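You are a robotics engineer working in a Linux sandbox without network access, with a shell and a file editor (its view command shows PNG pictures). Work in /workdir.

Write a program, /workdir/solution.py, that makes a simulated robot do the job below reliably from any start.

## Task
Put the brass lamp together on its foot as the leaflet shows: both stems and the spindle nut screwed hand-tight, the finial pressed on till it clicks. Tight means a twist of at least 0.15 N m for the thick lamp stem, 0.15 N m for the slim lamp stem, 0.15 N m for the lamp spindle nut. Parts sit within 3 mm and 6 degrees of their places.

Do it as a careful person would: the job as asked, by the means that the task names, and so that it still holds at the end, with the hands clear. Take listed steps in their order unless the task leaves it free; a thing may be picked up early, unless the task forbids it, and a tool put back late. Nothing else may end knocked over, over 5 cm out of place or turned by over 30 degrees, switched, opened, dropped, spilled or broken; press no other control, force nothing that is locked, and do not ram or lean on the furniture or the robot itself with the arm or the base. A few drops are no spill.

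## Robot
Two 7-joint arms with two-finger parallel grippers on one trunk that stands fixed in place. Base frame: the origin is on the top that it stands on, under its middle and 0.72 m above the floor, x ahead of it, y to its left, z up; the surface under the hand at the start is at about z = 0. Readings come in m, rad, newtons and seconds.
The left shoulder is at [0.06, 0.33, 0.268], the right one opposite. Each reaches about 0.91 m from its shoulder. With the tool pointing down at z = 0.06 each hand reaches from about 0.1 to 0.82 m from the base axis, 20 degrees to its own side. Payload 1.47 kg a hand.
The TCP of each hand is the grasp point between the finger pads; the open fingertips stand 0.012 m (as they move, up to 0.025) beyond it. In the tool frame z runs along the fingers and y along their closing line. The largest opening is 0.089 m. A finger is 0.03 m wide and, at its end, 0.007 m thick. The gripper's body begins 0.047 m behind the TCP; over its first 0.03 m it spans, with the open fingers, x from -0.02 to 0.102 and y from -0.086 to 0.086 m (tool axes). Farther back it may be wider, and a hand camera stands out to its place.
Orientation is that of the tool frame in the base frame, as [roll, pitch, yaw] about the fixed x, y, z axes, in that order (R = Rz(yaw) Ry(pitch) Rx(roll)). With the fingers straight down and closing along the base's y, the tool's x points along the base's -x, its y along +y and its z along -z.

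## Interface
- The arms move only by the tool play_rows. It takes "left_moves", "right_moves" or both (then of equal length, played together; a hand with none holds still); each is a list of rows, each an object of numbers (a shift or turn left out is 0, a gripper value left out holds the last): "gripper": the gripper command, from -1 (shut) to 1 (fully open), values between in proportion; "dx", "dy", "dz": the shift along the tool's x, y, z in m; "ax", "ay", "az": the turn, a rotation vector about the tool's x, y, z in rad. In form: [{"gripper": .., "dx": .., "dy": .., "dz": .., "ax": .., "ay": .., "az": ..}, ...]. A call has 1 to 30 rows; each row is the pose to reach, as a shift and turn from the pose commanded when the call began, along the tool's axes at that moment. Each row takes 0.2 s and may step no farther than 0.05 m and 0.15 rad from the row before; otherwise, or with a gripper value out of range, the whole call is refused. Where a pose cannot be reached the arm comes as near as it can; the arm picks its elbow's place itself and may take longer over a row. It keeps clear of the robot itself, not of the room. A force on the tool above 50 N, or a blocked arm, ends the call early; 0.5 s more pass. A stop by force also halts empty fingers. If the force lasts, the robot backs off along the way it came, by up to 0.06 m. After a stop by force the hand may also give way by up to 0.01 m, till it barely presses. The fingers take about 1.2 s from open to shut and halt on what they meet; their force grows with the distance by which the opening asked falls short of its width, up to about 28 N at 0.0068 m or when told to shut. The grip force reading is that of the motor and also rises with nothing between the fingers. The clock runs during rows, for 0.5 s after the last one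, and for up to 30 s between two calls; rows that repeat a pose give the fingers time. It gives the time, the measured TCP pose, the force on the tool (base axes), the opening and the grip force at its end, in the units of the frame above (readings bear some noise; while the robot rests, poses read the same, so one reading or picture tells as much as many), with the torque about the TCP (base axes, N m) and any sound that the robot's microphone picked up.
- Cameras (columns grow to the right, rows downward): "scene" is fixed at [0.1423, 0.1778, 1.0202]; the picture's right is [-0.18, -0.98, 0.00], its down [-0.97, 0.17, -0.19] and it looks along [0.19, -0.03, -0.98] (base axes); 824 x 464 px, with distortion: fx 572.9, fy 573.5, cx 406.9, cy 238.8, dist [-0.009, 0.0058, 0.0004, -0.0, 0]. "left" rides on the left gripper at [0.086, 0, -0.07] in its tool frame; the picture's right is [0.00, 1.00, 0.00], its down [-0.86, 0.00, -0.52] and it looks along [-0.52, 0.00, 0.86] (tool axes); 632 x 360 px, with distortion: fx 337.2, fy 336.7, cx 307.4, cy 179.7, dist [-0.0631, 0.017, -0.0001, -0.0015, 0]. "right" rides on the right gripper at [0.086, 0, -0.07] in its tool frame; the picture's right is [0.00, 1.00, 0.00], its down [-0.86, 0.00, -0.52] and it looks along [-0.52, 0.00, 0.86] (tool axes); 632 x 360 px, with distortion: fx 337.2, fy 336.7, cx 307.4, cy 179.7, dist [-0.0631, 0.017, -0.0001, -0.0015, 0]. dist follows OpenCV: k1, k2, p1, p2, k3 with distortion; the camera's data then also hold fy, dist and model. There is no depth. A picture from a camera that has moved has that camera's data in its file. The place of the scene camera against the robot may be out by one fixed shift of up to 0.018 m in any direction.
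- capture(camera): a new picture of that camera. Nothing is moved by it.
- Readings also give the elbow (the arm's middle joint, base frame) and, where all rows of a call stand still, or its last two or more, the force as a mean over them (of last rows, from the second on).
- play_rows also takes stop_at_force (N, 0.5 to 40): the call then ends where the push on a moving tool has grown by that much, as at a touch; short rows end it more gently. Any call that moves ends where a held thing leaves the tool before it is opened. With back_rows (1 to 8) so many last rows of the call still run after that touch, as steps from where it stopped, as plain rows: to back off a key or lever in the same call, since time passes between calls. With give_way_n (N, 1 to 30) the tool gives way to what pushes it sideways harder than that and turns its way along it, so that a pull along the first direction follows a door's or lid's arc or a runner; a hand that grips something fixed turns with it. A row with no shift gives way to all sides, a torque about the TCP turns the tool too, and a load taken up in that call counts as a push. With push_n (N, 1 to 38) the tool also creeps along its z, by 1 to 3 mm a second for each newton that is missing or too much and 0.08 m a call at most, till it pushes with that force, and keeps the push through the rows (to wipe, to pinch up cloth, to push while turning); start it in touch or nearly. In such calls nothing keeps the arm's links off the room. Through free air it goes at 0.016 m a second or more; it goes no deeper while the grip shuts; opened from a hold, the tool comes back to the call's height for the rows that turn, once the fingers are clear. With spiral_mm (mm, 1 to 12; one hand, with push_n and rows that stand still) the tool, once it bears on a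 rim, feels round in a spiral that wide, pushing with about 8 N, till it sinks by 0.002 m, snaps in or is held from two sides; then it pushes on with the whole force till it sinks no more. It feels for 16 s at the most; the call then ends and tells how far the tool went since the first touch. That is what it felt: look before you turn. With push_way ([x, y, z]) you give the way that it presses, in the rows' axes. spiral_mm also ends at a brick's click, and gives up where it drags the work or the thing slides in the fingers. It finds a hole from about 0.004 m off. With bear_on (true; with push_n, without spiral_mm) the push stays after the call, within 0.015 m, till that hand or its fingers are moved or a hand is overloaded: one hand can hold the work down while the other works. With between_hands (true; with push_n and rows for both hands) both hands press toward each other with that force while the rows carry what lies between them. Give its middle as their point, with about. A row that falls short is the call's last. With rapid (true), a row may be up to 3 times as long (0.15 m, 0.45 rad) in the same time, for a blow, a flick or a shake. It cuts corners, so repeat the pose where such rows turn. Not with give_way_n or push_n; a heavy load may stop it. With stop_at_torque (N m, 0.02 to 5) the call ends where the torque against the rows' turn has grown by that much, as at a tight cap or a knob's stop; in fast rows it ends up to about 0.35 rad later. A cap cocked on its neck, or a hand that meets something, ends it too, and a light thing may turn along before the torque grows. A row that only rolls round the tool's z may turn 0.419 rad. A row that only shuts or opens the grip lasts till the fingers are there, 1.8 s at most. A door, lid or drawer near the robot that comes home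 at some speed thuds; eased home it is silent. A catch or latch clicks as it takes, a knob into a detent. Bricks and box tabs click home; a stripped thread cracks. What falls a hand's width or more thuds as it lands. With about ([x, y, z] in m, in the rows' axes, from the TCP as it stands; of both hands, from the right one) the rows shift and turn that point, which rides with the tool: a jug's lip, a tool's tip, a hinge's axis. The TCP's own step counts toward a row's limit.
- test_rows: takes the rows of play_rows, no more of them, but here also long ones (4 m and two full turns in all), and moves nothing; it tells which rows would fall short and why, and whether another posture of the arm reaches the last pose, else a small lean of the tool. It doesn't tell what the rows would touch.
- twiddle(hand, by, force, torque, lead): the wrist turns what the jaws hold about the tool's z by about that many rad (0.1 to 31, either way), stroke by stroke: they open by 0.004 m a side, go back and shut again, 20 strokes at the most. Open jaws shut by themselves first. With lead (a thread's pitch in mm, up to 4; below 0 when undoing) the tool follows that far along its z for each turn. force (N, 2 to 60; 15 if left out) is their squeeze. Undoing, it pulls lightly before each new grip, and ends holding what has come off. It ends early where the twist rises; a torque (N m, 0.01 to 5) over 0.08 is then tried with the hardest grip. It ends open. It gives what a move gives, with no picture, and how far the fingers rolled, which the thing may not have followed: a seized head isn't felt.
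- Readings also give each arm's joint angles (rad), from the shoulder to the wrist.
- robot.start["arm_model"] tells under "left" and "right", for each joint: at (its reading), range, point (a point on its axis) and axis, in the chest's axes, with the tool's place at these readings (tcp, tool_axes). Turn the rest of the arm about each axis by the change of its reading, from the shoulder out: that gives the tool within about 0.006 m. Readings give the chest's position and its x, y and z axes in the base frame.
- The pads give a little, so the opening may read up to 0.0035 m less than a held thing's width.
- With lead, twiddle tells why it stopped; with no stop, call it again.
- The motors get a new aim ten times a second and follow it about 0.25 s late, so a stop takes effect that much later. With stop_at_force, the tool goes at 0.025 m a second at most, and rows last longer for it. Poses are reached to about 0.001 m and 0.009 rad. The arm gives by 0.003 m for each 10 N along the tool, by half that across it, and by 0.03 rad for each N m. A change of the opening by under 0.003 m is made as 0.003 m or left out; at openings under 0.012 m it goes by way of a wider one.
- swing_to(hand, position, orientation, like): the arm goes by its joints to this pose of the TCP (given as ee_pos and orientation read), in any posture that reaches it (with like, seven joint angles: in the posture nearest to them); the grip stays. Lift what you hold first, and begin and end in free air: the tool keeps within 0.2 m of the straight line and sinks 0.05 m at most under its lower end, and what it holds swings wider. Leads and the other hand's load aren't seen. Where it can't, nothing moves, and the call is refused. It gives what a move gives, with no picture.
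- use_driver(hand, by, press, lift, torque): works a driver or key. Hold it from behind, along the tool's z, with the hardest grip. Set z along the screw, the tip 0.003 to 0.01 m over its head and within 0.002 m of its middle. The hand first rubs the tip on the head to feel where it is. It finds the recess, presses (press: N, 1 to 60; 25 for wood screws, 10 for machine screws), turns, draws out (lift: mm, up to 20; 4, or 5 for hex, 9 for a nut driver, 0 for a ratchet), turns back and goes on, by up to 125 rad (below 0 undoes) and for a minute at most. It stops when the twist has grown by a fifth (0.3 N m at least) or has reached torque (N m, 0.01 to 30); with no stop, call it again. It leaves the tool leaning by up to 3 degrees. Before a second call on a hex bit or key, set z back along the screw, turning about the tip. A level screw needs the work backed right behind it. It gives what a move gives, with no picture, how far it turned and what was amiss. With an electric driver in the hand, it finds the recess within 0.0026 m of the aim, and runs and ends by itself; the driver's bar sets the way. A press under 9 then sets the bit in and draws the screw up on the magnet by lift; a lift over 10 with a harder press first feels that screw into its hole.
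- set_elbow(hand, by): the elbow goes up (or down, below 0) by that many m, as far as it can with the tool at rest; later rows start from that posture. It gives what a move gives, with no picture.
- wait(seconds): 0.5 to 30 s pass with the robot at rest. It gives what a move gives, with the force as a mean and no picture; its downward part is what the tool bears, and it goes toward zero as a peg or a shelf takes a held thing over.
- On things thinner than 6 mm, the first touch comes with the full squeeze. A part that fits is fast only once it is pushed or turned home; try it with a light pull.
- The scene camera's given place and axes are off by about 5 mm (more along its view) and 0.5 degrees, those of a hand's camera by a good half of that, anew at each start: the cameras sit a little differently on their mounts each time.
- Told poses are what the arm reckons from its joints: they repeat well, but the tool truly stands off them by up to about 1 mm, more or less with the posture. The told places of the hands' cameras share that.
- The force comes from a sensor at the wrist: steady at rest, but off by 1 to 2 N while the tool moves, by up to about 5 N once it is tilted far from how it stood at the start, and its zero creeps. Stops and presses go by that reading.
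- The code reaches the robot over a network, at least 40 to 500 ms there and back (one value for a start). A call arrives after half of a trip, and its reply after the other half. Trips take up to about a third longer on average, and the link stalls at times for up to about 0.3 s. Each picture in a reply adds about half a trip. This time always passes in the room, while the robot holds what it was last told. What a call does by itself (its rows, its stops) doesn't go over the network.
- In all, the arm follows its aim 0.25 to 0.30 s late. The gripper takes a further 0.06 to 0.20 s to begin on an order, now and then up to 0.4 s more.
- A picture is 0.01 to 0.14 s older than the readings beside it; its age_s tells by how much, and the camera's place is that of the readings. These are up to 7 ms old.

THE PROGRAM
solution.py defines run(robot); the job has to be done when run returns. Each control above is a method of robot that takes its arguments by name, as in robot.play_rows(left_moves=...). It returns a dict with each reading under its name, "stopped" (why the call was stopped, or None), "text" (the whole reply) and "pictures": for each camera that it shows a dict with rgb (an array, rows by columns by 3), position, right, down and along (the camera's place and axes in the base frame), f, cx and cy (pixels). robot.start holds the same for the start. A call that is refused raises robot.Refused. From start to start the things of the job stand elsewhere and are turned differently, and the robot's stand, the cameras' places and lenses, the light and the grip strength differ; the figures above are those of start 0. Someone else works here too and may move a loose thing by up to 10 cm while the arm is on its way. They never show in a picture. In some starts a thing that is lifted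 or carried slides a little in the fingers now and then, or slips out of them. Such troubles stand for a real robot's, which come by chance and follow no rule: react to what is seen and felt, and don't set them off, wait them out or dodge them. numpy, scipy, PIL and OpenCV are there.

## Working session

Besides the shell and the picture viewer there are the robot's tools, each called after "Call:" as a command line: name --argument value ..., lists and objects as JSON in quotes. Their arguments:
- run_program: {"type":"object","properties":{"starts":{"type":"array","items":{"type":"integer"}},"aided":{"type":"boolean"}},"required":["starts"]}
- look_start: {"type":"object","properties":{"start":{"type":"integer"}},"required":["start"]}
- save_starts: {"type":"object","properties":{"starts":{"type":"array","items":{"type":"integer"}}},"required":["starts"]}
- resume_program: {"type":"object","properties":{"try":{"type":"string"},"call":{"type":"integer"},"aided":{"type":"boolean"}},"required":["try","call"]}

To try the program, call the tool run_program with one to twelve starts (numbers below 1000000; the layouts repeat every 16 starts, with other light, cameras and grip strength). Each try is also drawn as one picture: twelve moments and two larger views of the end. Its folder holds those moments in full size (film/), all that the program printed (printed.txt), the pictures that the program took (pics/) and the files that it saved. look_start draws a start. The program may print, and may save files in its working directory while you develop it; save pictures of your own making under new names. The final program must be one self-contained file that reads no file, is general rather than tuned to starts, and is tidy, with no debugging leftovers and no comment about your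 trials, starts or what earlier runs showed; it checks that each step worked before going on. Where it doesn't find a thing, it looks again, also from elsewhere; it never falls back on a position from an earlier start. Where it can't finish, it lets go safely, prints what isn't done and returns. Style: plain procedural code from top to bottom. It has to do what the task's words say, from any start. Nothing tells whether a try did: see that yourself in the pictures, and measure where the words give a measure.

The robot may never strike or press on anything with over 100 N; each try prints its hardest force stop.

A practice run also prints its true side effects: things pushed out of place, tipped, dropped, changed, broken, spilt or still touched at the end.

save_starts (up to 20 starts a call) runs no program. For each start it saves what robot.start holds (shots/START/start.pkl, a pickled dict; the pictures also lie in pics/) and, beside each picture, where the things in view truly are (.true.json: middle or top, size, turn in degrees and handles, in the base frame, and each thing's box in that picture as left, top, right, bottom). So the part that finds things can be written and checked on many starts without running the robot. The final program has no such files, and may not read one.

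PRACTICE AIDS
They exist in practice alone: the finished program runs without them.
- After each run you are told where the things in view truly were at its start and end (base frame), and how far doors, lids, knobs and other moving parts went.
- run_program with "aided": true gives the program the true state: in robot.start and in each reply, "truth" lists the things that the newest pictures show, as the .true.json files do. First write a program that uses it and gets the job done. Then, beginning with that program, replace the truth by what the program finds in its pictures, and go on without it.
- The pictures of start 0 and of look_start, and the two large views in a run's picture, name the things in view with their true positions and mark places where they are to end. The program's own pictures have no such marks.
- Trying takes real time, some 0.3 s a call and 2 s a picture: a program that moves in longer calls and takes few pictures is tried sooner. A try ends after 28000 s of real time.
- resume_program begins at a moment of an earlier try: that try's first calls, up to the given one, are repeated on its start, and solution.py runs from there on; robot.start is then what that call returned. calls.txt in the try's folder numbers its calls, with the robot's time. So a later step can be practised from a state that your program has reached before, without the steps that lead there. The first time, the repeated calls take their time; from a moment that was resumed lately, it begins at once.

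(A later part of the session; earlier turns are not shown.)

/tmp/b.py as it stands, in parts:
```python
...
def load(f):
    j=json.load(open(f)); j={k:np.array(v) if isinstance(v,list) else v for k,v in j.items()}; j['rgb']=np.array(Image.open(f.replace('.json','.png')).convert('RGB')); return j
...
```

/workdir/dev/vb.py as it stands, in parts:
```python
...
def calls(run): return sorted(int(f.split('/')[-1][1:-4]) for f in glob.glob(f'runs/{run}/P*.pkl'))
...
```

```bash
cd /workdir; md5sum solution.py dev/final_027.py; ls -d runs/027_*; ls runs/027_183 | head -20; ls runs/027_183/pics | tail -6; wc -l solution.py
```

```text
feb37af2a470427284463ebb2ac40308  solution.py
feb37af2a470427284463ebb2ac40308  dev/final_027.py
runs/027_start177
runs/027_start180
runs/027_start181
runs/027_start183
runs/027_start184
runs/027_start186
runs/027_start187
runs/027_start188
runs/027_start189
runs/027_start190
runs/027_start191
runs/027_start199
1352 solution.pyls: cannot access 'runs/027_183': No such file or directory
ls: cannot access 'runs/027_183/pics': No such file or directory
```

```bash
cd /workdir; ls runs/027_start183 runs/027_start183/film; ls runs/027_start183/pics | tail -6; head -20 runs/027_start183/calls.txt; for d in runs/027_*; do echo $d $(wc -l < $d/calls.txt) $(ls $d/pics/*.png | wc -l) "$(tail -2 $d/printed.txt | tr '\n' ' ')"; done
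```

```text
runs/027_start183:
calls.txt
film
film.png
pics
printed.txt
solution.py

runs/027_start183/film:
00_0s.png
01_27s.png
02_72s.png
03_100s.png
04_131s.png
05_167s.png
06_290s.png
07_398s.png
08_500s.png
09_630s.png
10_1015s.png
11_1155s.png
451_left.json
451_left.png
460_left.json
460_left.png
483_left.json
483_left.png
1 3.5 s swing_to
2 7.3 s swing_to
3 8.5 s wait
4 8.7 s capture
5 10.6 s swing_to
6 11.8 s wait
7 12.0 s capture
8 13.8 s swing_to
9 15.0 s wait
10 15.2 s capture
11 17.7 s swing_to
12 18.9 s wait
13 19.2 s capture
14 27.5 s swing_to
15 28.7 s wait
16 28.9 s capture
17 31.7 s swing_to
18 32.9 s wait
19 33.2 s capture
20 36.0 s swing_to
runs/027_start177 487 57 The lamp is together. 
runs/027_start180 444 52 The lamp is together. 
runs/027_start181 482 61 The lamp is together. 
runs/027_start183 436 61 The lamp is together. 
runs/027_start184 485 70 The lamp is together. 
runs/027_start186 422 52 The lamp is together. 
runs/027_start187 552 74 The lamp is together. 
runs/027_start188 422 50 The lamp is together. 
runs/027_start189 511 70 The lamp is together. 
runs/027_start190 465 61 The lamp is together. 
runs/027_start191 486 66 The lamp is together. 
runs/027_start199 460 65 The lamp is together. 
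```

```bash
cd /workdir; cat > /tmp/mont.py <<'E'
import glob
from PIL import Image, ImageDraw
ds=sorted(glob.glob('runs/027_*'))
W,H=260,360
m=Image.new('RGB',(W*6,H*2))
for i,d in enumerate(ds):
    p=sorted(glob.glob(d+'/pics/*.png'))[-1]
    im=Image.open(p).convert('RGB').crop((177,0,437,360))
    ImageDraw.Draw(im).text((4,4),d[-3:]+' '+p.split('/')[-1],fill=(255,0,0))
    m.paste(im,((i%6)*W,(i//6)*H))
m.save('/tmp/m027.png')
E
python3 /tmp/mont.py
```

```text
(no output)
```

View /tmp/m027.png

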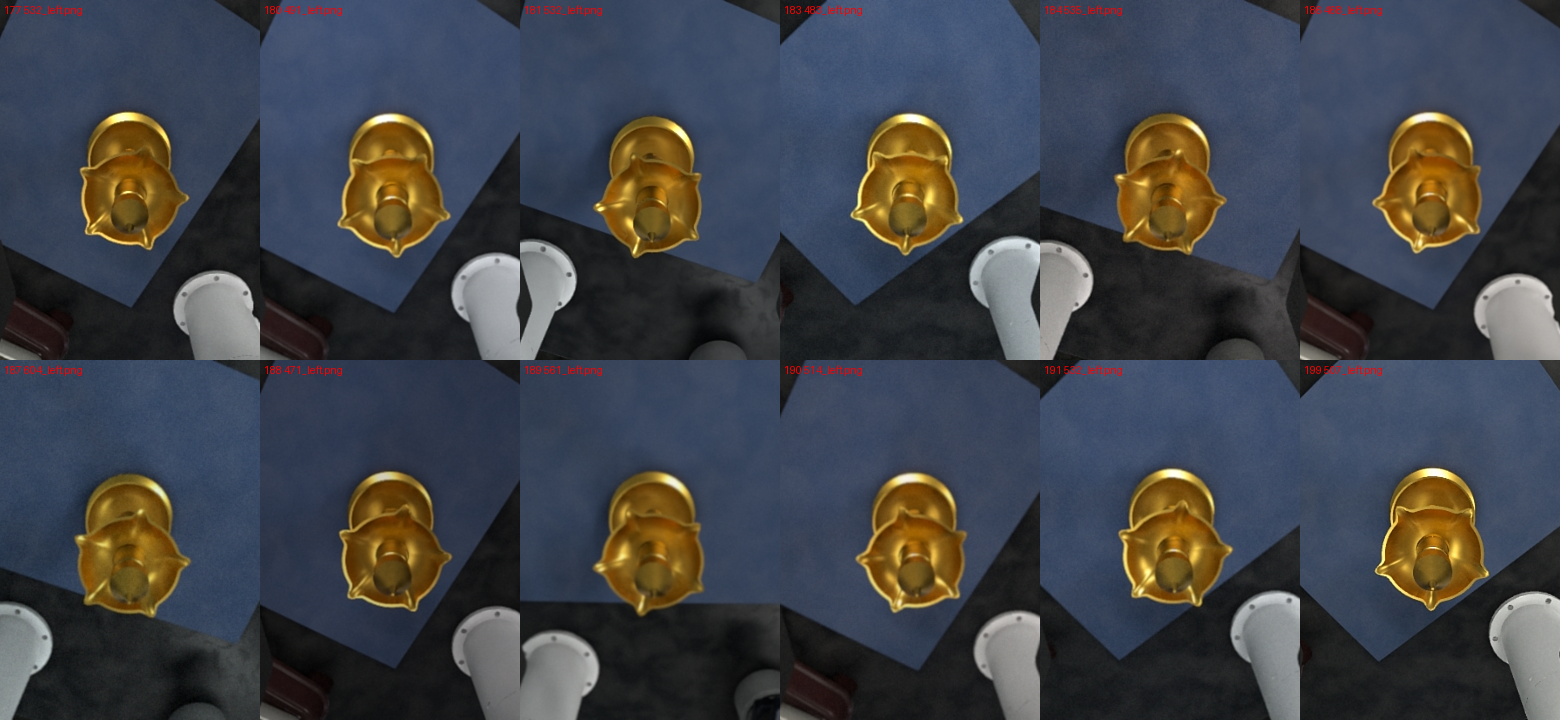

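```bash
cd /workdir; cat > /tmp/cnt.py <<'E'
import glob, json, os
for d in sorted(glob.glob('runs/027_*')):
    js=sorted(glob.glob(d+'/pics/*.json'))
    seq=[]
    for j in js:
        if 'true' in j: continue
        c=json.load(open(j)); n=os.path.basename(j)
        if n.startswith('000'): continue
        pos=c.get('position')
        seq.append((n[:-5],pos[2]))
    groups=[];cur=[]
    for n,z in seq:
        if z>0.37: cur.append(n)
        else:
            if len(cur)>=3: groups.append(cur)
            cur=[]
    if len(cur)>=3: groups.append(cur)
    print(d[-3:],[(g[0],len(g)) for g in groups], open(d+'/calls.txt').read().strip().split('\n')[-1])
E
python3 /tmp/cnt.py; grep -n "^def " solution.py | wc -l; grep -n "^def run" -A70 solution.py
```

```text
177 [('005_left', 4), ('444_left', 4)] 487 1177.2 s swing_to
180 [('005_left', 4)] 444 1184.3 s swing_to
181 [('005_left', 4), ('108_left', 4), ('256_left', 4)] 482 1224.0 s swing_to
183 [('005_left', 4), ('166_left', 4)] 436 1154.8 s swing_to
184 [('005_left', 4), ('097_left', 4), ('358_left', 4)] 485 1288.9 s swing_to
186 [('005_left', 4)] 422 1145.2 s swing_to
187 [('005_left', 4), ('386_left', 4), ('497_left', 4)] 552 1458.9 s swing_to
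188 [('005_left', 4)] 422 1253.9 s swing_to
189 [('005_left', 4), ('220_left', 4), ('288_left', 4)] 511 1310.0 s swing_to
190 [('005_left', 4), ('270_left', 4)] 465 1154.7 s swing_to
191 [('005_left', 4), ('375_left', 4), ('401_left', 4)] 486 1195.5 s swing_to
199 [('005_left', 4), ('074_left', 4), ('377_left', 4)] 460 1167.5 s swing_to
107
1335:def run(robot):
1336-    S.update(robot=robot, reply=robot.start, model=robot.start['arm_model'],
1337-             chest=np.array(robot.start['chest position']), mount=np.zeros(6), board=None, parts={},
1338-             loose=list(ORDER), held=None, grip=None, laid=[], doubted=[], clicked=False)
1339-    SHAPE['lamp'] = make_shape(['foot'])
1340-    try:
1341-        S['board'] = first_sight()
1342-        S['hand'], idle = ('left', 'right') if S['board']['p'][1] > 0 else ('right', 'left')
1343-        swing(idle, rest_posture(idle, 0.07))
1344-        survey(measure_camera())
1345-        secure_parts()
1346-        for name in ORDER:
1347-            put_on(name)
1348-        check_lamp()
1349-        print('The lamp is together.')
1350-    except (RuntimeError, robot.Refused) as trouble:
1351-        print(f"Not done: {trouble}. Parts not yet on the lamp for good: {', '.join(S['loose']) or 'none'}.")
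1352-    withdraw()
```

```bash
cd /workdir; for d in runs/027_*; do cmp $d/solution.py solution.py && echo same $d; done; grep -nE "open\(|pickle|truth|imwrite|\.save\(" solution.py; python3 -m py_compile solution.py && echo compiled
```

```text
same runs/027_start177
same runs/027_start180
same runs/027_start181
same runs/027_start183
same runs/027_start184
same runs/027_start186
same runs/027_start187
same runs/027_start188
same runs/027_start189
same runs/027_start190
same runs/027_start191
same runs/027_start199
1050:def push_into_open(part):
1083:    if (not grip or shunned and grip['merit'] < 0) and push_into_open(part) or not grip:
compiled
```

```bash
cd /workdir; grep -nE "TIGHT|0\.18|clicked" solution.py; md5sum solution.py
```

```text
33:SPOUT_GROWTH, SPOUT_ANGLE = 0.18, 0.125
56:SPREADS = (0.1, 0.18, 0.04, 0.27)
561:    S['clicked'] |= 'snap' in told('heard') or 'click' in told('heard')
653:                       for rise, back in ((0.05, 0), (0.11, 0), (0.18, 0), (0.27, 0), (0.03, 0.06), (0.13, 0.08))])
1252:        if twist > np.interp(step, [6, 20], [0.26, 0.18]):
1275:    """Presses the finial home by its cone, on which the fingers can't slide down. True if it clicked."""
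1277:        if S['clicked']:
1286:            if S['clicked'] or force[2] > 46 or height_over_seat() < 0.008:
1290:    return S['clicked']
1298:        S['clicked'] = False
1338:             loose=list(ORDER), held=None, grip=None, laid=[], doubted=[], clicked=False)
feb37af2a470427284463ebb2ac40308  solution.py
```

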